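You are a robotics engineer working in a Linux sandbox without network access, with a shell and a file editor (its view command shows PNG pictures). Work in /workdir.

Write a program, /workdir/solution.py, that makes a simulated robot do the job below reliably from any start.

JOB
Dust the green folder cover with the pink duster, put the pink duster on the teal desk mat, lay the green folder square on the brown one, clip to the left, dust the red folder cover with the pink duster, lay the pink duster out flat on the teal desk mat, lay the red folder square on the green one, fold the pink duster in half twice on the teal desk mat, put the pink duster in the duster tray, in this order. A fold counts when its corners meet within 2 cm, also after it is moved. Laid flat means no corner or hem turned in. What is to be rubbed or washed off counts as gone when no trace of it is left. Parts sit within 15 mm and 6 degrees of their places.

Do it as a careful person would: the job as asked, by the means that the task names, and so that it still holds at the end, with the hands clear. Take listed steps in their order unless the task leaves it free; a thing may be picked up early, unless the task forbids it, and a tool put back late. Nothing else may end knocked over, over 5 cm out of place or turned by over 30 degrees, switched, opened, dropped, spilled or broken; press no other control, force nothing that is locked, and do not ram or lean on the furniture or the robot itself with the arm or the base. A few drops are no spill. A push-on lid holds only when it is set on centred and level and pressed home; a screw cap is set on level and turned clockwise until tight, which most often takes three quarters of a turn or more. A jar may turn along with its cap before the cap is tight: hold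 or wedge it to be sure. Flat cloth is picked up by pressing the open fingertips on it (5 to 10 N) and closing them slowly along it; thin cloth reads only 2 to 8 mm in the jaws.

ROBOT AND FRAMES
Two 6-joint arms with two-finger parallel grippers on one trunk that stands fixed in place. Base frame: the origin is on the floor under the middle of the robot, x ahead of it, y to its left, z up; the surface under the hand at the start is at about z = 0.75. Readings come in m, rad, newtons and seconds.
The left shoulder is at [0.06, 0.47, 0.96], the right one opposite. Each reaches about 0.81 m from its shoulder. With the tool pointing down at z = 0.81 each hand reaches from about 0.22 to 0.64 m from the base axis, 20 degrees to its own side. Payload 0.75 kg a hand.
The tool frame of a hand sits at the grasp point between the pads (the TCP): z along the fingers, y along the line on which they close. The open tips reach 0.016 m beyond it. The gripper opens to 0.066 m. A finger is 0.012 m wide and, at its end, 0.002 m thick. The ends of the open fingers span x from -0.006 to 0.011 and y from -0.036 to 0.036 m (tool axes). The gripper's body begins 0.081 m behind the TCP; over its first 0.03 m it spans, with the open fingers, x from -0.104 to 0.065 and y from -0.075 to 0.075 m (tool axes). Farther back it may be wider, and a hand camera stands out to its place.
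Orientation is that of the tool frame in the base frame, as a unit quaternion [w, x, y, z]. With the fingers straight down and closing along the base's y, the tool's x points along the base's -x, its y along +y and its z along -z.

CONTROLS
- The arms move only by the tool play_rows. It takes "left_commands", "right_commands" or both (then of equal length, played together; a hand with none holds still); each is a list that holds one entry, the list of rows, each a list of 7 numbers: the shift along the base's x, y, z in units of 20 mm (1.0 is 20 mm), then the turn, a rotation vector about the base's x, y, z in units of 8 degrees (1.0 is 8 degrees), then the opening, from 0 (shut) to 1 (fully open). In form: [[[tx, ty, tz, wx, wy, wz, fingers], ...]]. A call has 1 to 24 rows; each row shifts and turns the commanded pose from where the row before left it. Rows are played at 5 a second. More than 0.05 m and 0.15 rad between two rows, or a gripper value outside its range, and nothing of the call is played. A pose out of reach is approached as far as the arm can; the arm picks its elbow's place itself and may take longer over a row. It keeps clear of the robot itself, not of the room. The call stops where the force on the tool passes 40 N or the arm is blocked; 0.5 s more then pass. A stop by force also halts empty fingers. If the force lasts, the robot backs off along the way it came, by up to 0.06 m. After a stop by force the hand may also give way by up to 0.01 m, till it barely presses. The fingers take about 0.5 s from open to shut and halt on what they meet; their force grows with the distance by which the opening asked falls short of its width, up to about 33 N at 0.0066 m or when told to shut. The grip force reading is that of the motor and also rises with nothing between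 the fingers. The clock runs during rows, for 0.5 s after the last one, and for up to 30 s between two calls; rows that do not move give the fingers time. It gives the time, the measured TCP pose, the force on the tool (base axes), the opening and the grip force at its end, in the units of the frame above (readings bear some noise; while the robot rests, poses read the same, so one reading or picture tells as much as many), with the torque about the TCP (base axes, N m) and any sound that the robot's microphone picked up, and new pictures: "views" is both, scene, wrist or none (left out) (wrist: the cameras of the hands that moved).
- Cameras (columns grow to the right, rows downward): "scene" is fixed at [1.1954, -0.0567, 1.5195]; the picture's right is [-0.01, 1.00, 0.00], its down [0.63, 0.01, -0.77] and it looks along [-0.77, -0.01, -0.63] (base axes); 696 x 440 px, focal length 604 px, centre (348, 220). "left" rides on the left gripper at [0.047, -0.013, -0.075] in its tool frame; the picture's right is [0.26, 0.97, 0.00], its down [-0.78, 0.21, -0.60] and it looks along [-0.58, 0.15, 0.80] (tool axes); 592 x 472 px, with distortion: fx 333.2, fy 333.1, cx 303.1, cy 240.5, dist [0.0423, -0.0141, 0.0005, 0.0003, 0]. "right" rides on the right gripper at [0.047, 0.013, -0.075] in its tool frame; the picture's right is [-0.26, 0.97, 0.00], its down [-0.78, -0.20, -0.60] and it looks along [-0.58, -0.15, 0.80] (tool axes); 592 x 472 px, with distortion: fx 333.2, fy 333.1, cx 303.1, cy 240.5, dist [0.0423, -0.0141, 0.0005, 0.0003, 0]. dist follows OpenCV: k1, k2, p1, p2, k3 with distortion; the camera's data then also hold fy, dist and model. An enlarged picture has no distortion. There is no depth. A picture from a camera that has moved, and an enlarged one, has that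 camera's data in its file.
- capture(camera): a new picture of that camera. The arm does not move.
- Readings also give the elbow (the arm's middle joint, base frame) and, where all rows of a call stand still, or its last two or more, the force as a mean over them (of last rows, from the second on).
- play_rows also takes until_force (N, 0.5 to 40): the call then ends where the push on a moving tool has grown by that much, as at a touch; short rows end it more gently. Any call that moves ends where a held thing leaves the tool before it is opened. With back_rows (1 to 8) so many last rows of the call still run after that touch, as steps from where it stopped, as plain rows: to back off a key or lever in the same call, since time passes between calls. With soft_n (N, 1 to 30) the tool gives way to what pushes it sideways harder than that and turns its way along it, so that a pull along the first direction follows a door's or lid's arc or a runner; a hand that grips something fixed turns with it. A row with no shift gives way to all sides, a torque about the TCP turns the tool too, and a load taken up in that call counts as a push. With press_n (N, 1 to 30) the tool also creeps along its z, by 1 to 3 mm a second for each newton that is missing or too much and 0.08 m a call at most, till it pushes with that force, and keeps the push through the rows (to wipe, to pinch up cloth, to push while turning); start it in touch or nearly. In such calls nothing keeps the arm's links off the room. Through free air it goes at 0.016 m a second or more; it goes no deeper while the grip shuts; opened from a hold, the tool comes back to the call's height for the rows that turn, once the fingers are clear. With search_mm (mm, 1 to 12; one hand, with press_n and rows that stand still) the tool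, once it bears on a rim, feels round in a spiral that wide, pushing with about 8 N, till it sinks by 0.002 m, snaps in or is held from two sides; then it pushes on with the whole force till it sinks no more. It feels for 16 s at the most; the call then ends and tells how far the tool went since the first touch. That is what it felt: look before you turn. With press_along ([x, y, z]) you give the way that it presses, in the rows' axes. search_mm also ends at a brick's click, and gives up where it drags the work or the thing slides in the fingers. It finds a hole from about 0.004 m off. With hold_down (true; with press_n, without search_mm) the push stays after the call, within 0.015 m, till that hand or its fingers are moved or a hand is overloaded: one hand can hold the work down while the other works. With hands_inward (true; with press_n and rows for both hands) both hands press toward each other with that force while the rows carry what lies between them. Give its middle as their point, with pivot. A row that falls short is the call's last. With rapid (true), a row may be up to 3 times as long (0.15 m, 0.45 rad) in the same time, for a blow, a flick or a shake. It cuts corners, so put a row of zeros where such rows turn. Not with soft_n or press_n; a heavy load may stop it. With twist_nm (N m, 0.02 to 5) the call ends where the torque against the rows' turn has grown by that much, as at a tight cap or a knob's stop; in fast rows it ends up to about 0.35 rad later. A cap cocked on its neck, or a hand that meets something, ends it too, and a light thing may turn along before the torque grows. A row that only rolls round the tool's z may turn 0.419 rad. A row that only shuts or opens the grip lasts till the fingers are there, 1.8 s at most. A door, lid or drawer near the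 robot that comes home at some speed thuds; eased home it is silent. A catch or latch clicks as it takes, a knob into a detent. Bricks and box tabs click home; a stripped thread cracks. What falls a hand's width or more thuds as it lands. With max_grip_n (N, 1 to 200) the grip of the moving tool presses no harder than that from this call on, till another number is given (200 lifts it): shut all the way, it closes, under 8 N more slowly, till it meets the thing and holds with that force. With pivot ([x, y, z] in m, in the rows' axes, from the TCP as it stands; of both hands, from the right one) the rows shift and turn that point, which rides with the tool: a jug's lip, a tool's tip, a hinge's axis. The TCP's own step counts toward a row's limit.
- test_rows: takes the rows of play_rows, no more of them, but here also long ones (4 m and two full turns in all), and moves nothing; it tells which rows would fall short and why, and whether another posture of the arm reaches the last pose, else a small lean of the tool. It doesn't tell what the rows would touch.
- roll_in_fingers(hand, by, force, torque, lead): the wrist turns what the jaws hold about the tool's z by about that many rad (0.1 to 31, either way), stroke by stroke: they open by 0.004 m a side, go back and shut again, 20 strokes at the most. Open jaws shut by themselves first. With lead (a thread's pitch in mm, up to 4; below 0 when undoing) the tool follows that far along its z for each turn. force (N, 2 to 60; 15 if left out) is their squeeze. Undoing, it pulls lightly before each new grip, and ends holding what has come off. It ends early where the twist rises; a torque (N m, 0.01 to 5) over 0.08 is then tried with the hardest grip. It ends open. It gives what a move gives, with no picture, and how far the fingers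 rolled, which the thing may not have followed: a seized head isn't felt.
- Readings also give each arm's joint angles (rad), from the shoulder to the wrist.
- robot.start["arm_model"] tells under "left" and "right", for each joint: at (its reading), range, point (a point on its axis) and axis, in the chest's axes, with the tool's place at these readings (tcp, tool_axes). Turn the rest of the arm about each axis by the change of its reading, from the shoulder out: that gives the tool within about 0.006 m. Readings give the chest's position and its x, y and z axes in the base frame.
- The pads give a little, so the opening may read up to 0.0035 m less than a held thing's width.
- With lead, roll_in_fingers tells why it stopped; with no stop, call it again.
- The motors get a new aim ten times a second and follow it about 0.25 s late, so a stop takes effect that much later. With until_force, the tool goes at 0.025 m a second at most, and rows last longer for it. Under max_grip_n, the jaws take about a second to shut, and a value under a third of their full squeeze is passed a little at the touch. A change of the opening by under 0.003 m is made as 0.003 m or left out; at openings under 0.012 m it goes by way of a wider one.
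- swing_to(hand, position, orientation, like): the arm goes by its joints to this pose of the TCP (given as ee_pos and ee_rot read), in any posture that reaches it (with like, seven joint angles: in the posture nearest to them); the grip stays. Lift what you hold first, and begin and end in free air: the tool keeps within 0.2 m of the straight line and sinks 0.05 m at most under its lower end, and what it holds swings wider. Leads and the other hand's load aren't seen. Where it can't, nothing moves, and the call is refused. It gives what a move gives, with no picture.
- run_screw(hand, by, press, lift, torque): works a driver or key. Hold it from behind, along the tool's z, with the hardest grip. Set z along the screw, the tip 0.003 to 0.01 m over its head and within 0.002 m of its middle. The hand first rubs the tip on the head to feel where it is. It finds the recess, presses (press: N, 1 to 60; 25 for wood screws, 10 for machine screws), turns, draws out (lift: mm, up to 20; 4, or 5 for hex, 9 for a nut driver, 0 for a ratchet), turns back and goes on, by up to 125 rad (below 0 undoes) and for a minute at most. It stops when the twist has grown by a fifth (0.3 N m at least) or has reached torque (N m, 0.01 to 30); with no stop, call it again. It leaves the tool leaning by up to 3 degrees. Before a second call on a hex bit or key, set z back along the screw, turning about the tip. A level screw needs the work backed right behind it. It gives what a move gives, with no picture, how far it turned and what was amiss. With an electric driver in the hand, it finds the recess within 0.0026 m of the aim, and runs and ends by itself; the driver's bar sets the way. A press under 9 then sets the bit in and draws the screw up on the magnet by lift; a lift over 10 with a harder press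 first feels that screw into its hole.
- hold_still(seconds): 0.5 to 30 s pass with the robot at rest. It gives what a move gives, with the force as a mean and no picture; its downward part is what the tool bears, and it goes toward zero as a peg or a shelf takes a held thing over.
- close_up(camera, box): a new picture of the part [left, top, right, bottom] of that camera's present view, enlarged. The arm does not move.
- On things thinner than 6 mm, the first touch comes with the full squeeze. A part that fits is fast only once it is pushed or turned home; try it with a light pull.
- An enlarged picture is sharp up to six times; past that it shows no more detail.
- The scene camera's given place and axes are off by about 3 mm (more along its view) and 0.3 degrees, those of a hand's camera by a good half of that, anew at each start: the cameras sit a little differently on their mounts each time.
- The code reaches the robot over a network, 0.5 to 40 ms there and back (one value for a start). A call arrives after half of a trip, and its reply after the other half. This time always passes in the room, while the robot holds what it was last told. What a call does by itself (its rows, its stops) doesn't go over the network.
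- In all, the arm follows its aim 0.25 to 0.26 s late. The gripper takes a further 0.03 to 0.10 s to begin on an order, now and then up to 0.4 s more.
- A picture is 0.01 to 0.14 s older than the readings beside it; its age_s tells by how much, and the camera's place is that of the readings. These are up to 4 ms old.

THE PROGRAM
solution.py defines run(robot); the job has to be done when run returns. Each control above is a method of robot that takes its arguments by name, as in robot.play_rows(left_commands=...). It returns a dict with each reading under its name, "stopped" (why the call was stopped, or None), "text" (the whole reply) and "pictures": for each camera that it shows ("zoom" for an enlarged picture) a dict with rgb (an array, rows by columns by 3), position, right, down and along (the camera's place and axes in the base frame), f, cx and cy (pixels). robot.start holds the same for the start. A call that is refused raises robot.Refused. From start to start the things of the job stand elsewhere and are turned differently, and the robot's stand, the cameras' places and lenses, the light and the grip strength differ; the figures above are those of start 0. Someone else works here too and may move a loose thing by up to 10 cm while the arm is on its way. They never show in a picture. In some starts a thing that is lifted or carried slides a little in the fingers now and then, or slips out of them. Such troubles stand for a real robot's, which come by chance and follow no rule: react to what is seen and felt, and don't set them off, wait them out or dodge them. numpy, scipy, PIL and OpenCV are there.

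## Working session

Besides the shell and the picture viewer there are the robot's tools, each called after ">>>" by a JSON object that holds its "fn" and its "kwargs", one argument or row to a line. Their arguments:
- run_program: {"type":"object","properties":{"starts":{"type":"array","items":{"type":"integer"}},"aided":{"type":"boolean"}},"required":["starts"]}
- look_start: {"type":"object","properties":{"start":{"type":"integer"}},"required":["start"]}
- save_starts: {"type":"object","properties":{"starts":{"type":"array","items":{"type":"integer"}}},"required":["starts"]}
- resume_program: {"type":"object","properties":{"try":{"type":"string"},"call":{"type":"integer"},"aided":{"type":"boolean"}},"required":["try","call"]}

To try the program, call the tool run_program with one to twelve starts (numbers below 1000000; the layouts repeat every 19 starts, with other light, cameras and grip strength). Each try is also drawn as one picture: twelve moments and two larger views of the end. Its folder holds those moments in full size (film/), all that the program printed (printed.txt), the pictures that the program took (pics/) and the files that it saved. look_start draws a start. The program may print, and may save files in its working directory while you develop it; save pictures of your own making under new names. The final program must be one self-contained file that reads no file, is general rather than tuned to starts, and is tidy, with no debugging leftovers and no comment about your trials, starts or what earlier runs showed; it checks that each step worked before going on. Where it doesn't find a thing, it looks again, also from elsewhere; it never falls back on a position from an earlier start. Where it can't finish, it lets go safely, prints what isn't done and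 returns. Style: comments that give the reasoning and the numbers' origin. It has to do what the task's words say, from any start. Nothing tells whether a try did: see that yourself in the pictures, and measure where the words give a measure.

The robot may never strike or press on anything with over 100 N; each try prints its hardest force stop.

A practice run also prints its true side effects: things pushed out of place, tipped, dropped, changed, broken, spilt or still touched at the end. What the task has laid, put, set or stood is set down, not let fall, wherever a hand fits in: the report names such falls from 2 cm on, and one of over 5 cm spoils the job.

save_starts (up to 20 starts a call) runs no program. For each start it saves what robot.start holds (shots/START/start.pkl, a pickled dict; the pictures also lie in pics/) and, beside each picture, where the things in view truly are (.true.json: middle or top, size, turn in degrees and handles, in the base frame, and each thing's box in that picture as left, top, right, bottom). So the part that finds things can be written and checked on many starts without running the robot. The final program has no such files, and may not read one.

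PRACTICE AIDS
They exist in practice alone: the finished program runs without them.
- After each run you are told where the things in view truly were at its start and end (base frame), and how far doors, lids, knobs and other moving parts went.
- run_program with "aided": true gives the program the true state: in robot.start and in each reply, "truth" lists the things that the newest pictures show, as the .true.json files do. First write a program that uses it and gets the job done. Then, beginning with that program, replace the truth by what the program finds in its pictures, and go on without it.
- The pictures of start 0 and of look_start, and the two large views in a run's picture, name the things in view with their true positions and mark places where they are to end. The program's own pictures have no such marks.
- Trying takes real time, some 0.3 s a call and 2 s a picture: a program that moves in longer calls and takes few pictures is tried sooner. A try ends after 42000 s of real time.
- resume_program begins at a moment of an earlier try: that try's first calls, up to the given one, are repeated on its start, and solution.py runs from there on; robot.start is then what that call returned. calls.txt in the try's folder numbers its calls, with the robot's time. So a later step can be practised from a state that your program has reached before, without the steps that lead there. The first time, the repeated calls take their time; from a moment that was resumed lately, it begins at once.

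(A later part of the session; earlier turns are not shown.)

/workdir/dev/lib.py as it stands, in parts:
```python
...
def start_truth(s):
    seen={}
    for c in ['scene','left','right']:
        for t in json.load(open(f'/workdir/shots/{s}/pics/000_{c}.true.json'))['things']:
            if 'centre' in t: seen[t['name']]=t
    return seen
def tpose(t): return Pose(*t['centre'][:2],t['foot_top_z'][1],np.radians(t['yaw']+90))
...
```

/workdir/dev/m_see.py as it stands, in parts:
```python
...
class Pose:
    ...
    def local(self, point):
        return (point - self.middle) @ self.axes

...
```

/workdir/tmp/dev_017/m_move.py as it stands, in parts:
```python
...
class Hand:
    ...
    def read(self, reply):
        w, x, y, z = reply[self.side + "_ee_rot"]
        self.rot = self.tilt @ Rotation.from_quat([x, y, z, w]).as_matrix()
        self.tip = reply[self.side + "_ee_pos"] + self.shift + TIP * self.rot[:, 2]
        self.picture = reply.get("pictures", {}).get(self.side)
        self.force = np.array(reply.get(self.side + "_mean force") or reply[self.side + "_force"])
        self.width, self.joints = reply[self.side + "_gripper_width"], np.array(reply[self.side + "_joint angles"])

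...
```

```bash
cd /workdir && sed -n 440,880p dev/m_job.py
```

```text
            if not strokes:
                return cover
            # A false alarm comes of the arms hiding the cover from the camera, and would come again.
            watchful = np.linalg.norm(cover.middle - was.middle) > 0.005
        raise Failed(f"the {colour} folder does not stay put")

    def dust(self, colour, height):
        """Wipe all of the cover twice with 5 N, a third of what would drag the folder along. A patch is clean
        when it has lost its dust and another wipe takes nothing more off; the others are scrubbed, harder."""
        cover = self.desk.find(colour, height)
        if not self.left.holding:
            self.take_near_corners()
        self.hold_aside()
        cover = self.desk.find(colour, height, cover)
        dusty = self.dusty.setdefault(colour, self.desk.greyness(colour, cover))
        cover = self.wipe(colour, cover, self.whole_cover(), 5)
        grey, strokes = self.desk.greyness(colour, cover), self.whole_cover()
        for again in range(5):
            cover = self.wipe(colour, cover, strokes, 5 + 0.7 * again)
            before, grey = grey, self.desk.greyness(colour, cover)
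            note_dust(dusty, before, grey) #D
            # Under a glint the dust hardly shows; two scrubs that change nothing settle that.
            left_over = (before - grey > 0.015) | (dusty - grey < 0.05) & (again < 2)
            if not left_over.any():
                break
            strokes = [self.scrub(spot) for spot in PATCHES[left_over]]
        if np.mean(dusty - grey < 0.05) > 0.25:
            raise Failed(f"dust is left on the {colour} cover")

    # -- folding

    def first_fold(self):
        """Hang the duster from its near hem, lay its free half down going outward, and come back over it.
        Returns the near corners of the strip."""
        self.take_near_corners()
        # The right hand takes the strip's left end next. The farther left the mat lies,
        # the more that end is shifted and turned toward it.
        mat, length = self.desk.mat, DUSTER_LENGTH - BITE
        far = ramp(mat.middle[1], -0.19, -0.11)
        hem = Pose(*mat.at(-0.118 + 0.022 * far, np.clip(-0.16 - mat.middle[1], -0.03, 0.03) - 0.012 * far), mat.yaw + np.radians(18) * far)
        ends = self.hem_ends(hem)

        def go(way, step=0.025, **options):
            travel(ends, [hem.ahead * out + Z * up for out, up in way], step, **options)

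        travel([(hand, hand.aim, hand.aim_rot) for hand in self.hands], [0.10 * Z], 0.035)
        go([(0.02, length + 0.07), (-0.04, length + 0.06)], 0.035)
        go([(-0.04, length + 0.025), (0, length), (0.54 * length, 0.72 * length), (0.78 * length, 0.44 * length), (0.82 * length, 0.32 * length)])
        go([(0.55 * length, 0.4 * length), (BITE + 0.04, 0.075), (BITE + 0.008, 0.045)], views="wrist")
        guesses = [hem.at(-0.023, side * DUSTER_WIDTH / 2, CLOTH_TOP - MAT_TOP) for side in (1, -1)]
        corners = self.corners_from_hands(guesses, 0.035)
        note_corners("bottom", corners, (3, 2)) #D
        for k, (hand, side) in enumerate(zip(self.hands, (1, -1))):
            if corners[k] is None and corners[1 - k] is not None:
                # A hand that leans for reach may have its corner out of view, but sees the hem farther in.
                view, corner = hand.view(), corners[1 - k] + side * DUSTER_WIDTH * hem.left
                offset, clarity = find_hem(view, likeness(view, "pale"), corner - side * 0.05 * hem.left, -hem.ahead, 0.025, 0.006)
                corners[k] = corner - hem.ahead * offset * (clarity > 0.35)
                note_corners("derived", corners, (3, 2), False) #D
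        if any(corner is None for corner in corners) or abs(np.linalg.norm(corners[0] - corners[1]) - DUSTER_WIDTH) > 0.02:
            raise Failed("the duster's lower half does not lie flat")
        # The top layer comes to lie inside the second fold, which pushes its left end out by 19 mm
        # (pi times the cloth's thickness); so it is laid a little to the right.
        across = level(corners[0] - corners[1])
        middle = (corners[0] + corners[1]) / 2 + np.cross(across, Z) * (BITE - 0.011) + across * PRE
        goals = [(hand, at_height(middle + side * across * SPAN / 2, MAT_TOP + 0.013), rot) for (hand, _, rot), side in zip(ends, (1, -1))]
        steer(*[(hand, tip + 0.012 * Z, rot) for hand, tip, rot in goals])
        steer(*goals, step=0.008)
        log("placed", [Goal(*g[:2]) for g in goals]) #D
        let_go(self.hands, -hem.ahead, BITE + 0.009)
        log("fold1", wrist=self.hands) #D
        park(*self.hands)
        return corners

    def second_fold(self, corners):
        """Take the strip's left end, both layers, and lay it on the right end; corners are those of the lower layer.
        Returns the place of the four corners and the direction from them to the new fold."""
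        hand, across = self.right, level(corners[0] - corners[1])
        ahead = np.cross(across, Z)
        # The scene camera sees the right end some millimetres off, but tells well how far it moves from here on.
        before = self.desk.strip_corner(corners[1] + across * PRE / 2, -ahead, -across)
        note_corners("strip", [before, before], (1, 2)) #D
        if before is None:
            raise Failed("the folded duster is not where it was laid")
        bite = Bite(hand, corners[0] + ahead * E2, -across, azimuth(ahead), D2, 0.006, LEAN2)
        hover([bite])
        pinch([bite], PRESS2, FOLLOW2)
        # Two layers read 4 to 6.5 mm in the jaws, the top one alone 3.4 mm at most, and a doubled edge 9 mm.
        if not 0.0036 < hand.width < 0.0075:
            put_back([bite])
            raise Failed("the folded duster's end did not come up whole")
        hand.holding = True
        # The strip is dragged left, which straightens it and brings the fold within easy reach of the left hand.
        drag = max(min(-0.175, self.desk.mat.middle[1]) - corners[1][1], 0.03)
        halfway, rot = (turn(ahead, np.radians(LEAN2 + lean)) @ bite.rot for lean in (10, TURN2))
        lifted = bite.tip + across * (drag - 0.043) + 0.13 * Z
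        play(hand.path().to(lifted, halfway, step=0.025))
        shift = across * drag
        after = self.desk.strip_corner(before + shift, -ahead, -across)
        if after is not None:
            # Dragged lengthwise the strip keeps near its line; an edge far off that is the hand's, in front of it.
            off = at_height(after - before - shift, 0)
            shift = shift + off - ahead * (off @ ahead) * (abs(off @ ahead) > 0.018)
        corner = corners[1] + shift
        note_corners("dragged", [corner, corners[1] + across * drag], (2, 2)) #D
        # Let go, the hem that is turned up in the jaws falls outward, to 14 mm less than the bite's depth.
        off = bite.landed - bite.tip
        depth, station = D2 - off @ across, E2 + off @ ahead
        end = at_height(corner + ahead * (station + AIM2[0]) + across * (depth - 0.014 + AIM2[1]), MAT_TOP + 0.024)
        travel([(hand, end, rot)], [across * 0.11 + 0.11 * Z, across * 0.045 + 0.076 * Z, across * 0.022 + 0.036 * Z])
        steer((hand, end + 0.012 * Z, rot))
        steer((hand, end, rot), step=0.008)
        log("placed", [Goal(hand, end)]) #D
        let_go([hand], -across + 0.4 * Z, D2 + 0.012)
        inspect(self, hand, corner, across) #D
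        park(hand)
        log("fold2") #D
        return corner, across

    def fold_twice(self):
        if not self.lies_flat():
            self.lay_flat()
        self.packet = self.second_fold(self.first_fold())

    def into_tray(self, near):
        """Take the packet by its fold and draw it over the tray's wall. It stays nearly flat all the way;
        hung up, its layers would fan out."""
        corner, across = self.packet
        hand, ahead = self.left, np.cross(across, Z)
        tray = self.desk.find("pale", TRAY_TOP, near)
        fold = at_height(corner + ahead * E4 + across * 0.150, 0.768)
        for attempt in range(4):
            hover([Bite(hand, fold, -across, azimuth(ahead), D4, 0.008, LEAN4)])
            view = hand.view()
            offset, clarity = find_hem(view, likeness(view, "pale"), fold, across, 0.03, 0.0)
            note("# spine", round(offset * 1000), round(clarity, 2)) #D
            if clarity < 0.35:
                raise Failed("the folded duster is not where it was laid")
            fold = fold + offset * across
            bite = Bite(hand, fold, -across, azimuth(ahead), D4, 0.008, LEAN4)
            pinch([bite], PRESS4, FOLLOW4)
            if hand.width > 0.006:
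                break
            put_back([bite])
        else:
            raise Failed("the folded duster could not be picked up")
        hand.holding = True
        tray = self.desk.follow("pale", tray)
        # The packet goes as straight as the tray's length allows.
        station = np.clip(tray.local(fold)[0], -0.04, 0.04)
        rot = turn(Z, tray.yaw - np.radians(azimuth(ahead))) @ bite.rot
        path = hand.path().to(at_height(hand.tip + 0.02 * across, DRAG_Z + 0.01), step=0.02)
        play(path.to(at_height(tray.at(station, -0.12), DRAG_Z), rot, step=0.025))
        log("wall", at=tray, cloth=True) #D
        note("# tray moved?", self.desk.has_moved("pale", tray)) #D
        play(hand.path().to(at_height(tray.at(station, -0.02), DRAG_Z - 0.005), step=0.015).to(at_height(tray.at(station, 0.035), 0.80), step=0.012))
        steer((hand, at_height(tray.at(station, 0.052), TABLE_TOP + 0.026), rot), step=0.008)
        log("in", at=tray, cloth=True) #D
        let_go([hand], tray.left, 0.030)
        park(hand)
        log("end", at=tray, cloth=True) #D


# ----------------------------------------------------------------------------- the folders

SLOPE, CARRY_SLOPE, SKEW, FOLDER_BITE = np.radians(35), np.radians(20), np.radians(8), 0.033
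OVERHANG = 0.052        # a folder is set down this far to the right, which leaves the lower finger 2 cm of room


def tab_grip(folder, share, station=-0.017):
    """Tip, orientation and snug opening of the right hand on a folder's tab. At share 0 the folder lies flat
    and the hand slopes, so that its body clears the desk. Toward share 1 the folder is raised about its
    spine and the hand flattens until the jaws lie along it. The hand is skewed a little for reach."""
    raised, slope = share * CARRY_SLOPE, SLOPE + share * (CARRY_SLOPE - SLOPE)
    spine = folder.at(station, FOLDER_SIZE[1] / 2, -FOLDER_THICKNESS)
    edge = spine + turn(folder.ahead, -raised) @ (Z * FOLDER_THICKNESS / 2 - folder.left * (FOLDER_SIZE[1] + TAB))
    wedge, sloped = FOLDER_BITE * np.tan(slope - raised), turn(folder.ahead, -slope)
    tip = edge + sloped @ (FOLDER_BITE * (folder.left + np.tan(SKEW) * folder.ahead) + Z * wedge / 2)
    return tip, sloped @ folder.axes @ turn(Z, -SKEW) @ pointing(0, 90, 90), FOLDER_THICKNESS + wedge


def upper_side(rot):
    """The direction from the lower finger to the upper one."""
    return rot[:, 1] * np.sign(rot[2, 1])


def to_right(folder, distance):
    return Pose(*folder.at(0, -distance), folder.yaw)


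def push(hand, point, direction, distance, rot, opening, covered=0.0):
    """Push a folder by that point of its top edge with the fingertips. They first feel how high its top is,
    or that of what covers it, so that they keep to the upper half of its edge and off what lies beneath."""
    top = point + direction * 0.07 + covered * Z
    play(hand.path().to(top + 0.11 * Z, rot, opening).to(top + 0.035 * Z, rot, step=0.025))
    steer((hand, top + 0.012 * Z, rot))
    steer((hand, top - 0.006 * Z, rot), step=0.008)
    point = point + Z * (np.clip(hand.tip[2] - top[2], -0.007, 0.007) - 0.006)
    start = point - direction * 0.030
    play(hand.path().to(top + 0.04 * Z, step=0.025).to(at_height(start, top[2] + 0.034), step=0.025))
    steer((hand, start + 0.014 * Z, rot))
    steer((hand, start + 0.003 * Z + 0.008 * direction, rot), step=0.008)
    # The finger's side is 7 mm from its middle.
    steer((hand, point - direction * 0.011, rot), step=0.010)
    if distance > 0.012:
        # Most of the way in one go: creeping along, a folder catches on the hinge seam of the one beneath.
        steer((hand, point + direction * (distance - 0.011), rot), step=0.025)
    steer((hand, point + direction * (distance - 0.007), rot), step=0.010)
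    play(hand.path().by(-direction * 0.03 + 0.01 * Z, step=0.015).by(0.11 * Z))


class Folders:
    """Takes the folders off the tray and lays them on the stack."""

    def __init__(self, desk):
        self.desk, self.left, self.right = desk, desk.left, desk.right
        self.stack_top = self.tray = self.taken_from = None
        self.slid = {"green": 0.0, "red": 0.0}      # how far each has been pushed out already

    def slide_out(self, colour, folder, distance, hold_tray):
        """Push the folder by its spine until a finger fits under its tab. The tray is light and may go along
        with a folder that lies right on it, so the right hand's lower fingertip stands against its wall."""
        tip, rot, snug = tab_grip(folder, 0, -0.05)
        pusher = pointing(np.degrees(folder.yaw) - 90)
        paths = [self.left.path().to(folder.at(-0.05, 0.15, 0.20), pusher, JAW)]
        block = folder.at(-0.05, -FOLDER_SIZE[1] / 2 - TAB - 0.005, -FOLDER_THICKNESS - 0.023) + upper_side(rot) * JAW / 2
        if hold_tray:
            paths.append(self.right.path().to(block - 0.05 * folder.left + 0.10 * Z, rot, JAW).to(block - 0.03 * folder.left + 0.025 * Z, rot, step=0.025))
        play(*paths)
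        if self.desk.has_moved(colour, folder):
            raise Failed(f"the {colour} folder was moved")
        if hold_tray:
            steer((self.right, block - 0.012 * folder.left + 0.006 * Z, rot))
            steer((self.right, block, rot), step=0.008)
        push(self.left, folder.at(0, FOLDER_SIZE[1] / 2), -folder.left, distance, pusher, JAW)
        self.slid[colour] += distance
        log("slid", at=folder) #D
        if hold_tray:
            play(self.right.path().by(-0.07 * folder.left + 0.02 * Z, step=0.015))
        park(self.left, self.right)

    def pick(self, colour, folder):
        hand = self.right
        tip, rot, snug = tab_grip(folder, 0)
        back = -rot[:, 2]
        play(hand.path().to(tip + 0.10 * back + 0.07 * Z, rot, snug + 0.022).to(tip + 0.10 * back, rot, step=0.025))
        if self.desk.has_moved(colour, folder):
            raise Failed(f"the {colour} folder was moved")
        steer((hand, tip + 0.06 * back, rot), step=0.015)
        steer((hand, tip + 0.02 * back, rot), step=0.012)
        steer((hand, tip, rot), step=0.010)
        log("tab", at=folder) #D
        path, lag = hand.path().to(grip=snug, rows=2), np.clip(hand.aim - hand.tip, -0.012, 0.012)
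        for share in np.linspace(0, 1, 8)[1:]:
            tip, rot, snug = tab_grip(folder, share)
            path.to(tip + lag + 0.010 * Z, rot, snug - 0.004, step=0.015)
        self.taken_from = folder
        play(path.to(grip=0).to(rows=3), max_grip_n=200)
        log("raised", at=folder) #D
        if not 0.009 < hand.width < 0.020:
            self.slid[colour] -= 0.010
            raise Failed(f"the {colour} folder is not in the jaws")
        hand.holding = True
        play(hand.path().by(0.055 * Z - 0.015 * folder.left, step=0.02))

    def carry_over(self, place):
        tip, rot, _ = tab_grip(place, 1)
        play(self.right.path().to(at_height(tip, max(self.right.aim[2], tip[2] + 0.08)), rot, step=0.03))
        log("carried", at=place) #D

    def put(self, place):
        """Set the spine down first, then lower the tab, which ends overhanging, with the lower finger free.
        In this posture the hand may truly be 25 mm lower than it reads. So the jaws open wide enough for
        the lower finger to meet the desk before the upper one levers the folder up, and go down in steps."""
        hand = self.right
        tip, rot, _ = tab_grip(place, 1)
        steer((hand, tip + 0.04 * Z, rot), step=0.015)
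        lag = np.clip(hand.aim - hand.tip, -0.012, 0.012)
        play(hand.path().to(tip + lag + 0.004 * Z, rot, step=0.008))
        hand.holding, self.taken_from = False, None
        path = hand.path()
        for share in np.linspace(1, 0, 8)[1:]:
            tip, rot, snug = tab_grip(place, share)
            more = 0.014 * (1 - share)
            path.to(tip + lag + upper_side(rot) * more / 2 + 0.010 * Z, rot, snug + 0.006 + more, step=0.012)
        play(path)
        for _ in range(3):
            if (hand.tip - hand.aim + lag)[2] > 0.005:
                break
            play(hand.path().by(-0.007 * Z))
        log("lowered", at=place) #D
        touching = (hand.tip - hand.aim + lag)[2] > 0.005
        path = hand.path().to(at_height(hand.aim, hand.tip[2] + 0.008 * touching), rows=2)
        play(path.by(-0.05 * place.left, step=0.012).by(0.10 * Z - 0.01 * place.left))
        park(hand)

    def put_back(self):
        """Lay the folder in the jaws down where it was taken from."""
        place = self.taken_from
        self.carry_over(place)
        self.put(place)

    def square(self, colour, onto):
        """Push the folder by its edges until it lies square on the top of the stack."""
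        under = self.stack_top
        place = under.moved(0, 0, z=FOLDER_THICKNESS)
        folder = self.desk.find(colour, place.middle[2], to_right(place, OVERHANG))
        extra = {}      # for each way of pushing, by how much it has fallen short
        for attempt in range(9):
            log("square", at=place) #D
            dragged = self.desk.spine_offset(onto, under)
            note("# spine", round(dragged * 1000)) #D
            if dragged > 0.008 and attempt < 6:
                # Caught on the seam, it has taken the lower one along: push both back, then itself for a run-up.
                rot = pointing(np.degrees(under.yaw) + 90)
                push(self.right, under.at(0, FOLDER_SIZE[1] / 2 + dragged + 0.003), -under.left, dragged + 0.003, rot, JAW, FOLDER_THICKNESS)
                push(self.right, folder.at(0, FOLDER_SIZE[1] / 2 - dragged - 0.003), -folder.left, 0.025, rot, JAW)
                park(self.right)
                folder = self.desk.find(colour, place.middle[2], to_right(folder, dragged + 0.028))
                continue
            ahead, left, _ = folder.local(place.middle)
            twist = place.yaw - folder.yaw
            if np.hypot(ahead, left) > 0.13:
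                raise Failed(f"the {colour} folder is not on the stack")
            # Well inside the 15 mm and 6 degrees allowed, which leaves room for the camera's error.
            slack = 1.0 if attempt < 4 else 1.6
            if np.hypot(ahead, left) < 0.006 * slack and abs(twist) < np.radians(2.4) * slack:
                return folder
            if abs(ahead) > abs(left) + 0.12 * abs(twist):
                way, direction = ("ahead", np.sign(ahead)), np.sign(ahead) * folder.ahead
                point, distance = folder.middle - direction * FOLDER_SIZE[0] / 2, abs(ahead)
                rot, opening = pointing(np.degrees(folder.yaw)), JAW
            else:
                # A push off the middle turns the folder; 0.027 m2 is its gyration about the pushed edge.
                # The step at the tab's end is avoided.
                station = np.clip(0.027 * twist / (left or 1e-6), -0.14, 0.14)
                station = max(station, 0.016) if station > -0.004 else min(station, -0.024)
                distance = left + station * twist
                way, direction = ("left", np.sign(distance)), np.sign(distance) * folder.left
                tab = TAB if station < 0 < distance else 0.0
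                point, distance = folder.at(station, 0) - direction * (FOLDER_SIZE[1] / 2 + tab), abs(distance)
                rot, opening = pointing(np.degrees(folder.yaw) + 90), 0.0
            push(self.right, point, direction, max(distance + extra.get(way, 0), 0.001), rot, opening)
            park(self.right)
            pushed, folder = folder.local(point), self.desk.find(colour, place.middle[2], folder.moved(*(direction * distance)[:2]))
            extra[way] = extra.get(way, 0) + np.clip(distance - (folder.at(*pushed) - point) @ direction, -0.005, 0.005)
        raise Failed(f"the {colour} folder does not lie square")

    def stack(self, colour, height, onto, onto_height):
        """Lay the folder on the top of the stack. Called again, it goes on from where the folder then is."""
        if self.stack_top is None:
            self.stack_top = self.desk.find(onto, onto_height, self.desk.mat.moved(0, -0.335))
        folder = self.desk.find(colour, height)
        if np.linalg.norm((folder.middle - self.stack_top.middle)[:2]) > 0.15:
            if self.tray is None:
                self.tray = to_right(folder, -0.012)
            # At first the green folder overhangs the red one by 28 mm and the red one lies flush with the tray.
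            # Far folders are slid farther, until the right hand reaches the tab.
            for distance in np.arange(0.038 if colour == "red" else 0.027, 0.064, 0.004) - self.slid[colour]:
                tip, rot, _ = tab_grip(to_right(folder, distance), 0)
                if spare_reach(tip - (TIP + HAND) * rot[:, 2] - SHOULDER[RIGHT]) > 0.004:
                    break
            if distance > 0.005:
                self.slide_out(colour, folder, distance, colour == "red")
                folder = self.desk.find(colour, height, to_right(folder, distance))
            self.stack_top = self.desk.find(onto, onto_height, self.stack_top)
            self.pick(colour, folder)
            self.carry_over(self.beside_stack())
            self.stack_top = self.desk.follow(onto, self.stack_top)
            self.put(self.beside_stack())
        self.stack_top = self.desk.follow(onto, self.stack_top)
        self.stack_top = self.square(colour, onto)

    def beside_stack(self):
        return to_right(self.stack_top.moved(0, 0, z=FOLDER_THICKNESS), OVERHANG)


# ----------------------------------------------------------------------------- the job

# The tops of the folders: brown on another one, red on the tray, and green on red.
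BROWN_TOP, RED_TOP, GREEN_TOP = TABLE_TOP + 2 * FOLDER_THICKNESS, TRAY_TOP + FOLDER_THICKNESS, TRAY_TOP + 2 * FOLDER_THICKNESS


def let_go_safely(duster, folders):
    """After a step has gone wrong: set down what is held and take the hands clear."""
    if folders.taken_from is not None and duster.right.width > 0.009 and duster.right.holding:
        folders.put_back()
    folders.taken_from = None
    duster.set_down()
    for hand in duster.hands:
        # A sloping hand may have a finger under a folder, so it draws back before it rises.
        sloping = hand.rot[2, 2] > -0.65
        path = hand.path().to(hand.tip + 0.006 * Z, grip=max(hand.grip, 0.05 if sloping else 0.03), rows=3)
        play(path.by(-0.07 * level(hand.rot[:, 2]) if sloping else 0.05 * Z, step=0.015))
    park(*duster.hands)


def run(robot):
    desk = Desk(robot, Hand(robot, LEFT), Hand(robot, RIGHT))
    duster, folders = Duster(desk), Folders(desk)
    G["job"] = duster #D
    steps = {
        "clear the view": lambda: park(*duster.hands),
        "find the desk mat": desk.find_mat,
        "dust the green cover": lambda: duster.dust("green", GREEN_TOP),
        "put the duster on the mat": duster.lay_flat,
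        "lay the green folder on the brown one": lambda: folders.stack("green", GREEN_TOP, "brown", BROWN_TOP),
        "dust the red cover": lambda: duster.dust("red", RED_TOP),
        "lay the duster out flat": duster.lay_flat,
        "lay the red folder on the green one": lambda: folders.stack("red", RED_TOP, "green", BROWN_TOP + FOLDER_THICKNESS),
        "fold the duster twice": duster.fold_twice,
        "put the duster in the tray": lambda: duster.into_tray(folders.tray),
    }
    steps = choose(steps, duster, folders) #D
    for index, (name, step) in enumerate(steps.items()):
        for _ in range(4):
            note("###", name) #D
            try:
                step()
                break
            except (Failed, robot.Refused) as trouble:
                note(traceback.format_exc()) #D
                print(f"Could not {name}: {trouble}")
            for _ in range(3):
                try:
                    let_go_safely(duster, folders)
                    break
                except (Failed, robot.Refused) as trouble:
                    print(f"While taking the hands clear: {trouble}")
        else:
            print("Not done: " + "; ".join(list(steps)[index:]) + ".")
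            return
    print("Done.")
```

```bash
cd /workdir && for d in runs/017_start*; do echo $d; grep -E "^put:" $d/trace.txt | awk '{$2="";print}' | cut -c1-90 | awk 'NR%1==0' | grep -v "w=1[0-9]\.[0-9] g=[23]" | head -12; done 2>&1 | head -90
```

```text
runs/017_start2015
put:1341  r [468 -552 811] e=[-3 0 20] ln=59 F=[-7 -1 20] w=53.4 g=0
put:1349  r [467 -607 909] e=[-4 5 -9] ln=58 F=[0 0 -5] w=57.3 g=0
put:1341  r [463 -530 824] e=[-3 -1 20] ln=59 F=[-7 -3 22] w=53.4 g=0
put:1349  r [463 -584 924] e=[-3 5 -9] ln=57 F=[0 1 -4] w=57.3 g=0
runs/017_start2016
runs/017_start2017
put:1334  r [415 -608 864] e=[-1 0 4] ln=71 F=[2 -2 2] w=14.2 g=17
put:1341  r [415 -620 794] e=[-1 -2 4] ln=57 F=[3 -3 0] w=57.1 g=2
put:1345  r [415 -618 789] e=[-2 -1 6] ln=57 F=[-1 0 4] w=56.8 g=0
put:1349  r [417 -673 888] e=[0 5 -9] ln=58 F=[-1 1 -4] w=56.8 g=0
put:1334  r [420 -617 878] e=[1 2 3] ln=69 F=[2 -2 2] w=13.9 g=17
put:1341  r [420 -627 808] e=[1 2 3] ln=55 F=[3 -4 1] w=57.8 g=1
put:1345  r [420 -627 803] e=[0 2 4] ln=55 F=[-2 1 3] w=57.1 g=0
put:1345  r [420 -627 796] e=[1 2 5] ln=55 F=[1 -1 2] w=57.1 g=0
put:1349  r [420 -682 893] e=[-1 7 -12] ln=56 F=[0 2 -5] w=57.1 g=0
runs/017_start2021
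runs/017_start2022
put:1341  r [467 -562 797] e=[-2 -3 5] ln=57 F=[2 -2 0] w=57.1 g=1
put:1349  r [464 -615 896] e=[-6 4 -8] ln=58 F=[0 0 -4] w=56.8 g=0
put:1341  r [458 -564 812] e=[-5 0 1] ln=57 F=[2 -1 2] w=57.6 g=1
put:1349  r [456 -616 907] e=[-6 8 -13] ln=58 F=[0 0 -5] w=57.3 g=0 heard: thud
runs/017_start2024
put:1341  r [413 -716 790] e=[1 4 1] ln=56 F=[5 -6 -2] w=56.8 g=0
put:1345  r [413 -716 787] e=[1 3 5] ln=55 F=[0 -1 2] w=56.8 g=0
put:1345  r [412 -715 780] e=[0 4 6] ln=55 F=[-7 9 4] w=56.8 g=0
put:1345  r [412 -716 779] e=[0 4 12] ln=55 F=[-10 8 11] w=55.7 g=0
put:1349  r [416 -772 876] e=[3 7 -11] ln=56 F=[0 -1 -4] w=56.8 g=0
put:1341  r [414 -717 804] e=[2 1 -2] ln=56 F=[6 -8 -3] w=57.1 g=0
put:1345  r [416 -718 802] e=[3 0 3] ln=55 F=[-2 1 3] w=57.1 g=0
put:1345  r [415 -717 796] e=[3 1 4] ln=55 F=[-4 4 3] w=57.1 g=0
put:1345  r [415 -716 788] e=[2 1 3] ln=55 F=[-6 6 3] w=57.1 g=0
put:1349  r [418 -772 874] e=[4 6 -14] ln=56 F=[0 1 -5] w=57.1 g=0
runs/017_start2025
put:1341  r [468 -561 793] e=[0 -3 11] ln=57 F=[1 -4 7] w=56.3 g=0
put:1345  r [468 -561 793] e=[0 -4 18] ln=57 F=[-4 -1 16] w=55.4 g=0
put:1349  r [468 -614 896] e=[-1 3 -5] ln=58 F=[0 1 -5] w=57.2 g=0
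put:1341  r [466 -555 806] e=[2 -3 8] ln=57 F=[0 0 2] w=57.4 g=0
put:1345  r [467 -554 804] e=[2 -3 13] ln=57 F=[-5 3 11] w=58.7 g=3
put:1349  r [465 -610 904] e=[0 2 -8] ln=57 F=[0 0 -4] w=57.4 g=0
runs/017_start2026
put:1341  r [474 -567 795] e=[-2 -4 9] ln=57 F=[2 -1 2] w=56.8 g=0
put:1345  r [473 -567 789] e=[-3 -3 10] ln=57 F=[-1 1 3] w=56.8 g=0
put:1345  r [471 -566 781] e=[-5 -2 9] ln=57 F=[-3 1 4] w=56.8 g=0
put:1345  r [471 -565 777] e=[-5 -2 11] ln=57 F=[-8 3 9] w=56.0 g=0
put:1349  r [473 -619 880] e=[-4 4 -4] ln=58 F=[0 0 -4] w=56.8 g=0
put:1341  r [476 -574 811] e=[-3 -3 8] ln=57 F=[1 -1 2] w=57.1 g=2
put:1349  r [475 -626 909] e=[-4 5 -10] ln=58 F=[1 0 -8] w=57.1 g=0
runs/017_start2027
put:1341  r [523 -573 795] e=[1 1 1] ln=57 F=[2 -2 2] w=57.5 g=0
put:1345  r [522 -573 787] e=[0 1 0] ln=57 F=[1 0 1] w=57.5 g=0
put:1345  r [522 -573 784] e=[0 2 4] ln=57 F=[-4 0 9] w=56.7 g=0
put:1349  r [521 -626 877] e=[-2 8 -16] ln=57 F=[-1 1 -6] w=57.5 g=0
put:1341  r [513 -568 813] e=[-2 -1 3] ln=56 F=[2 -2 2] w=57.0 g=0
put:1349  r [509 -622 905] e=[-5 6 -17] ln=57 F=[0 1 -5] w=57.0 g=0
runs/017_start2028
put:1341  r [425 -668 793] e=[-4 -1 2] ln=57 F=[2 -4 1] w=56.4 g=0
put:1345  r [425 -668 789] e=[-4 -1 5] ln=57 F=[0 -2 2] w=56.4 g=0
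put:1345  r [424 -667 781] e=[-5 0 4] ln=57 F=[-2 2 3] w=56.4 g=0
put:1345  r [423 -666 773] e=[-6 1 3] ln=57 F=[-2 4 4] w=56.4 g=0
put:1349  r [426 -718 859] e=[-3 8 -14] ln=58 F=[0 2 -5] w=56.4 g=0
runs/017_start2030
put:1341  r [419 -572 796] e=[0 -3 6] ln=57 F=[1 -3 2] w=56.7 g=0 heard: thud
put:1349  r [417 -623 895] e=[-2 6 -10] ln=58 F=[-1 2 -5] w=56.7 g=0
runs/017_start2031
put:1332  r [471 -555 902] e=[-1 -1 4] ln=71 F=[-1 0 1] w=14.8 g=19
put:1334  r [471 -552 863] e=[-1 1 6] ln=71 F=[1 -3 2] w=14.2 g=18
put:1341  r [471 -562 794] e=[-1 2 7] ln=57 F=[1 -1 3] w=57.4 g=0
put:1345  r [470 -561 786] e=[-3 2 6] ln=57 F=[-3 1 5] w=57.1 g=0
put:1345  r [469 -562 786] e=[-3 1 13] ln=58 F=[-8 2 15] w=55.1 g=0
put:1349  r [470 -618 883] e=[-3 6 -10] ln=58 F=[0 0 -4] w=57.4 g=0
put:1332  r [469 -554 915] e=[-4 2 2] ln=71 F=[-7 5 1] w=14.8 g=19
put:1334  r [471 -555 879] e=[-3 0 6] ln=72 F=[-3 0 4] w=14.5 g=19
put:1341  r [473 -565 809] e=[-1 1 6] ln=57 F=[1 -1 3] w=57.4 g=0
put:1345  r [472 -563 802] e=[-2 2 5] ln=57 F=[0 -2 3] w=57.4 g=0
put:1345  r [472 -563 795] e=[-3 2 6] ln=57 F=[-1 0 3] w=57.4 g=0
put:1345  r [471 -563 792] e=[-3 2 10] ln=57 F=[-5 2 11] w=58.6 g=3
```

```bash
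cd /workdir && cat dev/lib.py dev/ed.py dev/xf.py dev/foldsum.py; cat tmp/tloc.py; cat dev/x3.py | head -60
```

```text
import pickle,json,glob,sys
for part in ('m_kin','m_move','m_see'): exec(open(f'/workdir/dev/{part}.py').read())
np.set_printoptions(precision=1,suppress=True,linewidth=200)
def loadpic(f):
    p=json.load(open(f[:-4]+'.json')); p['rgb']=cv2.imread(f)[...,::-1].copy(); return p
def start_truth(s):
    seen={}
    for c in ['scene','left','right']:
        for t in json.load(open(f'/workdir/shots/{s}/pics/000_{c}.true.json'))['things']:
            if 'centre' in t: seen[t['name']]=t
    return seen
def tpose(t): return Pose(*t['centre'][:2],t['foot_top_z'][1],np.radians(t['yaw']+90))
def err(p,t): return np.r_[(p.middle-t.middle)[:2]*1000,np.degrees(p.yaw-t.yaw)]
def draw(im,view,pose,shape,col=(255,255,0)):
    for u,v in view.pixels(pose.middle+shape[0]@pose.axes.T): cv2.circle(im,(int(round(u)),int(round(v))),1,col,-1)
def sheet(ims,cols,f='/workdir/tmp/a.png',k=1):
    ims=[cv2.resize(np.ascontiguousarray(i).astype('u1'),None,fx=k,fy=k,interpolation=cv2.INTER_AREA) for i in ims]
    h=max(i.shape[0] for i in ims); w=max(i.shape[1] for i in ims); W=np.zeros((h*((len(ims)+cols-1)//cols),w*cols,3),'u1')
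    for n,i in enumerate(ims): W[n//cols*h:n//cols*h+i.shape[0],n%cols*w:n%cols*w+i.shape[1]]=i if i.ndim==3 else i[...,None]
    cv2.imwrite(f,W[...,::-1])
def loadv(f):
    d=pickle.load(open(f[:-4]+'.pkl','rb')); v=View.__new__(View); v.__dict__.update(d['view']); v.rgb=np.float32(cv2.imread(f)[...,::-1]); return v,d
def jobsrc():
    src=open('/workdir/dev/m_job.py').read(); exec('\n'.join(l for l in src.split('\n') if not l.endswith('#D')),globals())
def sub(f,old,new,n=1):
    s=open(f).read(); assert s.count(old)==n,(f,old[:60],s.count(old)); open(f,'w').write(s.replace(old,new))
def between(f,a,b,new):
    s=open(f).read(); i=s.index(a); j=s.index(b,i) if b else len(s); open(f,'w').write(s[:i]+new+s[j:])
M,J,S,D='dev/m_move.py','dev/m_job.py','dev/m_see.py','dev/m_dbg.py'

def choose(steps,duster,folders):
    def soft(f):
        def g():
            try: f()
            except Failed as e: print('  soft',e); let_go_safely(duster,folders)
        return g
    def one(h):
        duster.take_near_corners(); duster.hold_aside(); h.width=0; h.holding=False; raise Slipped('x')
    steps=dict(steps,a=lambda:one(duster.left),b=lambda:one(duster.right),c=lambda:duster.second_fold([duster.desk.mat.at(-.13,.145),duster.desk.mat.at(-.13,-.145)]),
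      d=lambda:(setattr(duster,'packet',(duster.desk.mat.at(-.13,-.145),Y)),duster.into_tray(folders.tray)))
    steps.pop("put the duster in the tray")
    return {k:soft(f) for k,f in steps.items()}
import re,glob,sys,numpy as np
# corners relative to bottom-right (c2) for each fold stage
for f in sorted(glob.glob(f'runs/{sys.argv[1]}_*/trace.txt')):
    L=open(f).read().split('### fold_twice')
    if len(L)<2: continue
    print(f[5:18]); 
    for l in L[1].split('\n'):
        m=re.match(r'## (\w+) (\[\[.*\]\])',l)
        if m and m[1] in sys.argv[2].split(','):
            o=np.array([[int(x) for x in r.split()] for r in re.findall(r'\[([-\d ]+)\]',m[2])])
            g=max(np.linalg.norm((a-b)[:2]) for a in o for b in o)
            if g>100: print(f"  {m[1]:9} L top-bot {(o[0]-o[3]).tolist()} R top-bot {(o[1]-o[2]).tolist()} c2 {o[2].tolist()} c3 {o[3].tolist()}")
            else: print(f"  {m[1]:9} c1 {(o[1]-o[2]).tolist()} c0 {(o[0]-o[2]).tolist()} c3 {(o[3]-o[2]).tolist()} gap {g:.0f}  c2 {o[2].tolist()}")
        elif re.match(r'# off (shut|lifted) right',l) or 'Failed:' in l or 'Blocked:' in l: print('    ',l[:100])
exec(open('/workdir/dev/lib.py').read()); jobsrc()
new=locate
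src=open('/workdir/tmp/dev_017/m_job.py').read(); exec(src[src.index('def locate('):src.index('class Desk')]); old=locate
from multiprocessing import Pool
def one(f):
    v,d=loadv(f); out=[]; T=d['truth']; az=np.degrees(np.arctan2(-v.axes[2][1],-v.axes[2][0]))
    bias=(d['mat']['middle']-T['teal desk mat']['centre'])[:2]*1000 if 0 else 0
    for c in('green','red','brown'):
        t=T.get(c+' folder')
        if not t or t['tilt']>1: continue
        p=tpose(t)
        uv=v.pixels(p.middle)
        if not(150<uv[0]<550 and 80<uv[1]<360): continue
        g=p.moved(.004,-.004,.01); a,sa=old(v,c,p.middle[2],g); b,sb=new(v,c,p.middle[2],g)
        out.append((f[5:30],c,az,err(a,p),sa,err(b,p),sb))
    return out
fs=[f for f in sorted(glob.glob('runs/01[56]*/v*_scene.png')) if not any(k in f for k in('cover','laid','strip','dragged','fold2'))]
R=sum(Pool(12).map(one,fs),[]); pickle.dump(R,open('tmp/R.pkl','wb'))
for lo,hi in((.7,1.1),(.33,.7),(0.2,.33)):
    for k,n in((3,'old'),(5,'new')):
        e=np.array([r[k] for r in R if lo<r[k+1]<=hi]); len(e) and print(lo,n,len(e),'rms',np.sqrt((e**2).mean(0)),'max',np.abs(e).max(0))
for r in R:
    if r[6]>.33 and (np.abs(r[5]-r[3])[:2].max()>3 or np.hypot(*r[5][:2])>9): print(r[0],r[1],round(r[2]),r[3],round(r[4],2),r[5],round(r[6],2))
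for n,c,p in(('012','green',Pose(.475,-.41,.792,0)),('021','green',Pose(.475,-.41,.792,0)),('023','green',Pose(.475,-.41,.792,0)),('009','brown',Pose(.479,-.431,.778,0)),('027','red',Pose(.475,-.41,.806,0))):
    v,d=loadv(glob.glob(f'runs/017_start2015/v{n}*.png')[0])
    print(n,c,*[(q.middle[:2]*1000,round(s,2)) for q,s in(old(v,c,p.middle[2],p),new(v,c,p.middle[2],p))])


def run(robot):
    desk=Desk(robot,Hand(robot,LEFT),Hand(robot,RIGHT)); j=G['job']=Duster(desk); f=Folders(desk); k=layout(robot)
    globals().update({0:{},1:dict(LEAN2=20,PAT=True),2:dict(D2=.032,LEAN2=18),3:dict(FOLLOW2=1.3,PAT=True),4:dict(LEAN2=20,D2=.032,WIPE=.003),5:dict(FOLLOW2=2.2,PAT=True),
      6:dict(LEAN2=13,PRESS2=11,PAT=True),9:dict(LEAN2=20,FOLLOW2=1.3),10:dict(PAT=True),11:dict(D2=.040,LEAN2=14,WIPE=.003),13:{},15:dict(PRESS2=4,PAT=True)}.get(k,{}))
    park(*j.hands); desk.find_mat()
    step(j.dust,'green',.813); step(j.lay_flat)
    if step(f.stack,'green',.813,'brown',.778):
        step(j.dust,'red',.799); step(j.lay_flat)
        step(f.stack,'red',.799,'green',.792)
    step(j.fold_twice) and step(j.into_tray,f.tray)
```

```bash
cd /workdir && awk '/### lay the red/,0' runs/017_start2030/trace.txt | grep -v "^  " | cut -c1-110 | head -75; grep -iE "tray|red folder" runs/017_start2030/printed.txt | head
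```

```text
### lay the red folder on the green one
## find from_scene red [442 293 799] -1.9 0.98
slide_out:1284 t=465.8 l [390 445 992] e=[-7 0 -7] ln=1 F=[-5 -1 -2] w=65.7 g=0  
slide_out:1284 t=465.8 r [388 141 808] e=[1 -10 -6] ln=54 F=[-5 -8 5] w=65.7 g=0  
# moved? red [0 0 0] 0.86
slide_out:1288 t=467.1 r [388 169 794] e=[1 -10 -8] ln=55 F=[-6 -10 5] w=65.7 g=0  
slide_out:1289 t=468.1 r [389 181 789] e=[3 -11 -8] ln=56 F=[-7 -12 4] w=65.7 g=0  
push:1250 t=470.0 l [444 344 833] e=[0 4 -1] ln=1 F=[1 1 4] w=65.7 g=0  
push:1251 t=471.1 l [443 338 810] e=[-1 3 -3] ln=0 F=[0 0 2] w=65.7 g=0  
push:1252 t=472.3 l [445 338 801] e=[1 1 5] ln=1 F=[-3 1 16] w=64.9 g=0  
push:1255 t=474.2 l [443 440 823] e=[-4 0 -10] ln=1 F=[9 0 -4] w=65.7 g=0  
push:1256 t=475.1 l [450 440 817] e=[-1 0 -2] ln=1 F=[1 -1 4] w=65.7 g=0  
push:1257 t=476.2 l [446 434 799] e=[-2 3 -1] ln=0 F=[1 0 3] w=65.7 g=0  
push:1259 t=477.2 l [442 421 792] e=[-6 3 -4] ln=1 F=[-8 2 2] w=65.7 g=0  
push:1262 t=478.1 l [444 386 795] e=[-7 7 -4] ln=0 F=[-7 4 3] w=65.7 g=0  
push:1263 t=478.8 l [445 381 795] e=[-7 9 -5] ln=0 F=[-8 4 3] w=65.7 g=0  
push:1264 t=480.5 l [443 402 904] e=[-10 0 -16] ln=1 F=[0 0 -5] w=65.7 g=0  
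slide_out:1294 t=482.1 r [382 118 799] e=[-2 -4 -18] ln=55 F=[6 10 -7] w=65.7 g=0  
park:650 t=487.0 l [156 217 1017] e=[-4 -3 -3] ln=1 F=[3 -6 2] w=65.7 g=0  
park:650 t=487.0 r [164 -222 1022] e=[4 -2 2] ln=1 F=[2 5 1] w=65.7 g=0  
## find from_scene red [442 266 799] -3.9 0.98
## find from_scene green [426 -430 792] 2.7 0.88
pick:1301 t=491.4 r [408 91 841] e=[5 -2 2] ln=55 F=[0 -1 3] w=59.6 g=0  
# moved? red [0 0 0] 0.85
pick:1304 t=492.6 r [408 120 810] e=[2 -7 -5] ln=55 F=[-6 -8 4] w=59.6 g=0  
pick:1305 t=493.9 r [421 155 793] e=[3 -9 -6] ln=55 F=[-7 -9 4] w=59.6 g=0  
pick:1306 t=495.0 r [421 173 781] e=[2 -9 -8] ln=55 F=[-9 -12 6] w=59.6 g=0  
pick:1313 t=498.6 r [419 192 859] e=[-3 -5 -23] ln=68 F=[5 8 -5] w=1.3 g=32  
Traceback (most recent call last):
<run_path>.Failed: the red folder is not in the jaws

let_go_saf:1449 t=500.5 l [155 218 1063] e=[-2 1 -10] ln=2 F=[1 0 -5] w=65.7 g=0  
let_go_saf:1449 t=502.6 r [401 122 845] e=[-3 -2 -20] ln=68 F=[7 10 -6] w=50.2 g=0 q4=2.1 heard: thud
park:650 t=507.8 l [159 220 1014] e=[-1 0 -6] ln=1 F=[4 -5 2] w=65.7 g=0  
park:650 t=507.8 r [163 -225 1020] e=[3 -5 0] ln=1 F=[0 0 -5] w=65.1 g=0  
### lay the red folder on the green one
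## find from_scene red [441 275 799] -4.8 0.99
slide_out:1284 t=512.6 l [401 426 995] e=[-3 -2 -4] ln=1 F=[-6 0 -2] w=65.7 g=0  
slide_out:1284 t=512.6 r [382 126 809] e=[3 -10 -5] ln=54 F=[-4 -6 5] w=65.1 g=0  
# moved? red [0 0 0] 0.86
slide_out:1288 t=513.9 r [381 153 794] e=[3 -10 -6] ln=55 F=[-4 -6 6] w=65.1 g=0  
slide_out:1289 t=514.8 r [382 165 787] e=[3 -11 -7] ln=55 F=[-6 -10 6] w=65.1 g=0  
push:1250 t=516.7 l [441 321 831] e=[-4 0 -3] ln=0 F=[1 0 3] w=65.7 g=0  
push:1251 t=517.8 l [445 320 812] e=[-4 -1 -3] ln=0 F=[0 -2 3] w=65.7 g=0  
push:1252 t=519.0 l [447 320 801] e=[-2 -2 6] ln=0 F=[-6 1 15] w=64.9 g=0  
push:1255 t=521.0 l [449 419 823] e=[-4 -2 -10] ln=1 F=[7 -2 -2] w=65.7 g=0  
push:1256 t=521.9 l [453 419 815] e=[-4 -3 -4] ln=1 F=[2 0 2] w=65.7 g=0  
push:1257 t=523.0 l [450 419 797] e=[-7 4 -5] ln=1 F=[-7 1 2] w=65.7 g=0  
push:1259 t=524.0 l [451 401 795] e=[-7 3 -6] ln=0 F=[-6 2 2] w=65.7 g=0  
push:1263 t=524.9 l [452 390 795] e=[-5 5 -6] ln=0 F=[-8 4 2] w=65.7 g=0  
push:1264 t=526.6 l [454 414 905] e=[-6 -1 -16] ln=1 F=[0 0 -4] w=65.7 g=0  
slide_out:1294 t=528.2 r [370 101 801] e=[-3 -5 -14] ln=55 F=[4 9 -7] w=65.1 g=0 q4=1.7 
park:650 t=533.1 l [161 219 1017] e=[1 -1 -3] ln=1 F=[4 -5 3] w=65.7 g=0  
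park:650 t=533.1 r [163 -225 1020] e=[3 -5 0] ln=1 F=[1 1 -4] w=65.1 g=0  
## find from_scene red [441 274 799] -4.9 0.98
## find from_scene green [426 -430 792] 2.7 0.88
pick:1301 t=537.5 r [405 96 840] e=[4 -6 1] ln=55 F=[1 1 2] w=59.0 g=0  
# moved? red [0 0 0] 0.85
pick:1304 t=538.7 r [405 129 810] e=[0 -10 -6] ln=54 F=[-7 -9 5] w=59.0 g=0  
pick:1305 t=540.0 r [418 167 793] e=[1 -9 -7] ln=56 F=[-8 -11 5] w=59.0 g=0  
pick:1306 t=541.0 r [422 180 781] e=[2 -11 -9] ln=55 F=[-9 -12 5] w=59.0 g=0  
pick:1313 t=544.6 r [420 199 859] e=[0 -8 -24] ln=68 F=[4 5 -4] w=1.3 g=32  
Traceback (most recent call last):
<run_path>.Failed: the red folder is not in the jaws

let_go_saf:1449 t=546.5 l [160 221 1066] e=[-1 2 -8] ln=1 F=[-1 1 -4] w=65.7 g=0  
let_go_saf:1449 t=548.6 r [398 128 845] e=[-5 -3 -20] ln=68 F=[6 10 -5] w=50.2 g=0 q4=2.1 heard: thud
park:650 t=553.8 l [159 221 1014] e=[-1 1 -6] ln=1 F=[3 -5 0] w=65.7 g=0  
park:650 t=553.8 r [163 -224 1021] e=[3 -4 1] ln=1 F=[0 -2 -4] w=65.1 g=0  
### lay the red folder on the green one
## find from_scene red [442 279 799] -5.1 0.99
slide_out:1284 t=558.5 l [401 437 990] e=[-4 4 -9] ln=1 F=[-6 0 -2] w=65.7 g=0  
slide_out:1284 t=558.5 r [380 129 808] e=[1 -11 -6] ln=54 F=[-4 -7 6] w=65.1 g=0  
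# moved? red [0 0 0] 0.86
slide_out:1288 t=559.7 r [380 158 794] e=[1 -11 -8] ln=55 F=[-5 -8 6] w=65.1 g=0  
Could not lay the red folder on the green one: the red folder is not in the jaws
Could not lay the red folder on the green one: the red folder is not in the jaws
Could not lay the red folder on the green one: the red folder is not in the jaws
Could not lay the red folder on the green one: the red folder is not in the jaws
Not done: lay the red folder on the green one; fold the duster twice; put the duster in the tray.
```

```bash
cd /workdir && cat > tmp/geo.py <<'E'
exec(open('/workdir/dev/lib.py').read())
for s in range(19):
    T=start_truth(s); 
    try:
        g,r,t=[tpose(T[n]) for n in('green folder','red folder',[k for k in T if 'duster tray' in k][0])]
        b=tpose(T['brown folder']); m=tpose(T['teal desk mat'])
        print(s,'g',g.middle[:2]*1000,round(np.degrees(g.yaw),1),'r-g',g.local(r.middle)[:2]*1000,round(np.degrees(r.yaw-g.yaw),1),'tray-r',r.local(t.middle)[:2]*1000,round(np.degrees(t.yaw-r.yaw),1),'brown',b.middle[:2]*1000,round(np.degrees(b.yaw),1),'mat',m.middle[:2]*1000,round(np.degrees(m.yaw),1))
    except Exception as e: print(s,e,list(T))
E
python tmp/geo.py
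```

```text
0 list index out of range ['pink duster', 'green folder cover', 'green folder', 'red folder cover', 'red folder', 'teal desk mat']
1 'brown folder' ['pink duster', 'green folder cover', 'green folder', 'red folder cover', 'red folder', 'duster tray', 'teal desk mat']
2 'brown folder' ['pink duster', 'green folder cover', 'green folder', 'red folder cover', 'red folder', 'teal desk mat', 'stationery drawer', 'duster tray']
3 list index out of range ['pink duster', 'green folder cover', 'green folder', 'red folder cover', 'red folder', 'teal desk mat', 'index card']
4 'brown folder' ['pink duster', 'green folder cover', 'green folder', 'red folder cover', 'red folder', 'teal desk mat', 'duster tray']
5 'brown folder' ['pink duster', 'green folder cover', 'green folder', 'red folder cover', 'red folder', 'teal desk mat', 'duster tray', 'stationery drawer']
6 'brown folder' ['pink duster', 'green folder cover', 'green folder', 'red folder cover', 'red folder', 'duster tray', 'teal desk mat']
7 g [458. 252.] 1.0 r-g [ 0.5 28. ] -1.0 tray-r [  0. -16.] 0.0 brown [ 480. -425.] 1.0 mat [480. -85.] 0.0
8 g [439. 227.] 4.0 r-g [ 1. 28.] -1.0 tray-r [ -0.8 -16. ] 0.0 brown [ 480. -425.] 1.0 mat [497. -86.] 0.0
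9 list index out of range ['pink duster', 'green folder cover', 'green folder', 'red folder cover', 'red folder', 'teal desk mat']
10 'brown folder' ['pink duster', 'green folder cover', 'green folder', 'red folder cover', 'red folder', 'duster tray', 'teal desk mat', 'index card']
11 'brown folder' ['pink duster', 'green folder cover', 'green folder', 'red folder cover', 'red folder', 'teal desk mat', 'duster tray', 'stationery drawer']
12 'brown folder' ['pink duster', 'green folder cover', 'green folder', 'red folder cover', 'red folder', 'teal desk mat', 'duster tray']
13 'brown folder' ['pink duster', 'green folder cover', 'green folder', 'red folder cover', 'red folder', 'teal desk mat', 'duster tray', 'stationery drawer']
14 'brown folder' ['pink duster', 'green folder cover', 'green folder', 'red folder cover', 'red folder', 'teal desk mat', 'duster tray']
15 'brown folder' ['pink duster', 'green folder cover', 'green folder', 'red folder cover', 'red folder', 'teal desk mat', 'duster tray']
16 'brown folder' ['pink duster', 'green folder cover', 'green folder', 'red folder cover', 'red folder', 'duster tray', 'teal desk mat', 'index card']
17 'brown folder' ['pink duster', 'green folder cover', 'green folder', 'red folder cover', 'red folder', 'teal desk mat', 'duster tray', 'stationery drawer']
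18 list index out of range ['pink duster', 'green folder cover', 'green folder', 'red folder cover', 'red folder', 'teal desk mat', 'stationery drawer']
```

```bash
cd /workdir && ls runs/017_start2030/ | tr '\n' ' ' | cut -c1-1500; cat tmp/s.py
```

```text
calls.txt film film.png pics printed.txt solution.py trace.txt v001_wrist_left.pkl v001_wrist_left.png v002_wrist_right.pkl v002_wrist_right.png v003_cover_scene.pkl v003_cover_scene.png v004_cover_scene.pkl v004_cover_scene.png v005_cover_scene.pkl v005_cover_scene.png v006_laid_scene.pkl v006_laid_scene.png v007_slid_scene.pkl v007_slid_scene.png v008_raised_scene.pkl v008_raised_scene.png v009_carried_scene.pkl v009_carried_scene.png v010_lowered_scene.pkl v010_lowered_scene.png v011_square_scene.pkl v011_square_scene.png v012_square_scene.pkl v012_square_scene.png v013_square_scene.pkl v013_square_scene.png v014_square_scene.pkl v014_square_scene.png v015_wrist_left.pkl v015_wrist_left.png v016_wrist_right.pkl v016_wrist_right.png v017_cover_scene.pkl v017_cover_scene.png v018_cover_scene.pkl v018_cover_scene.png v019_cover_scene.pkl v019_cover_scene.png v020_laid_scene.pkl v020_laid_scene.png v021_slid_scene.pkl v021_slid_scene.png v022_raised_scene.pkl v022_raised_scene.png v023_slid_scene.pkl v023_slid_scene.png v024_raised_scene.pkl v024_raised_scene.png v025_slid_scene.pkl v025_slid_scene.png v026_raised_scene.pkl v026_raised_scene.png v027_slid_scene.pkl v027_slid_scene.png v028_raised_scene.pkl v028_raised_scene.png 
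exec(open('/workdir/dev/lib.py').read())
# usage: s.py cols scale file...
fs=sum([sorted(glob.glob(a)) for a in sys.argv[3:]],[]); print([f.split('/')[1][-4:]+f.split('/')[-1][:12] for f in fs])
sheet([cv2.imread(f)[...,::-1] for f in fs],int(sys.argv[1]),k=float(sys.argv[2]))
```

```bash
cd /workdir && python tmp/s.py 2 1 'runs/017_start2030/v02[1246]*.png'
```

```text
['2030v021_slid_sc', '2030v022_raised_', '2030v024_raised_', '2030v026_raised_']
```

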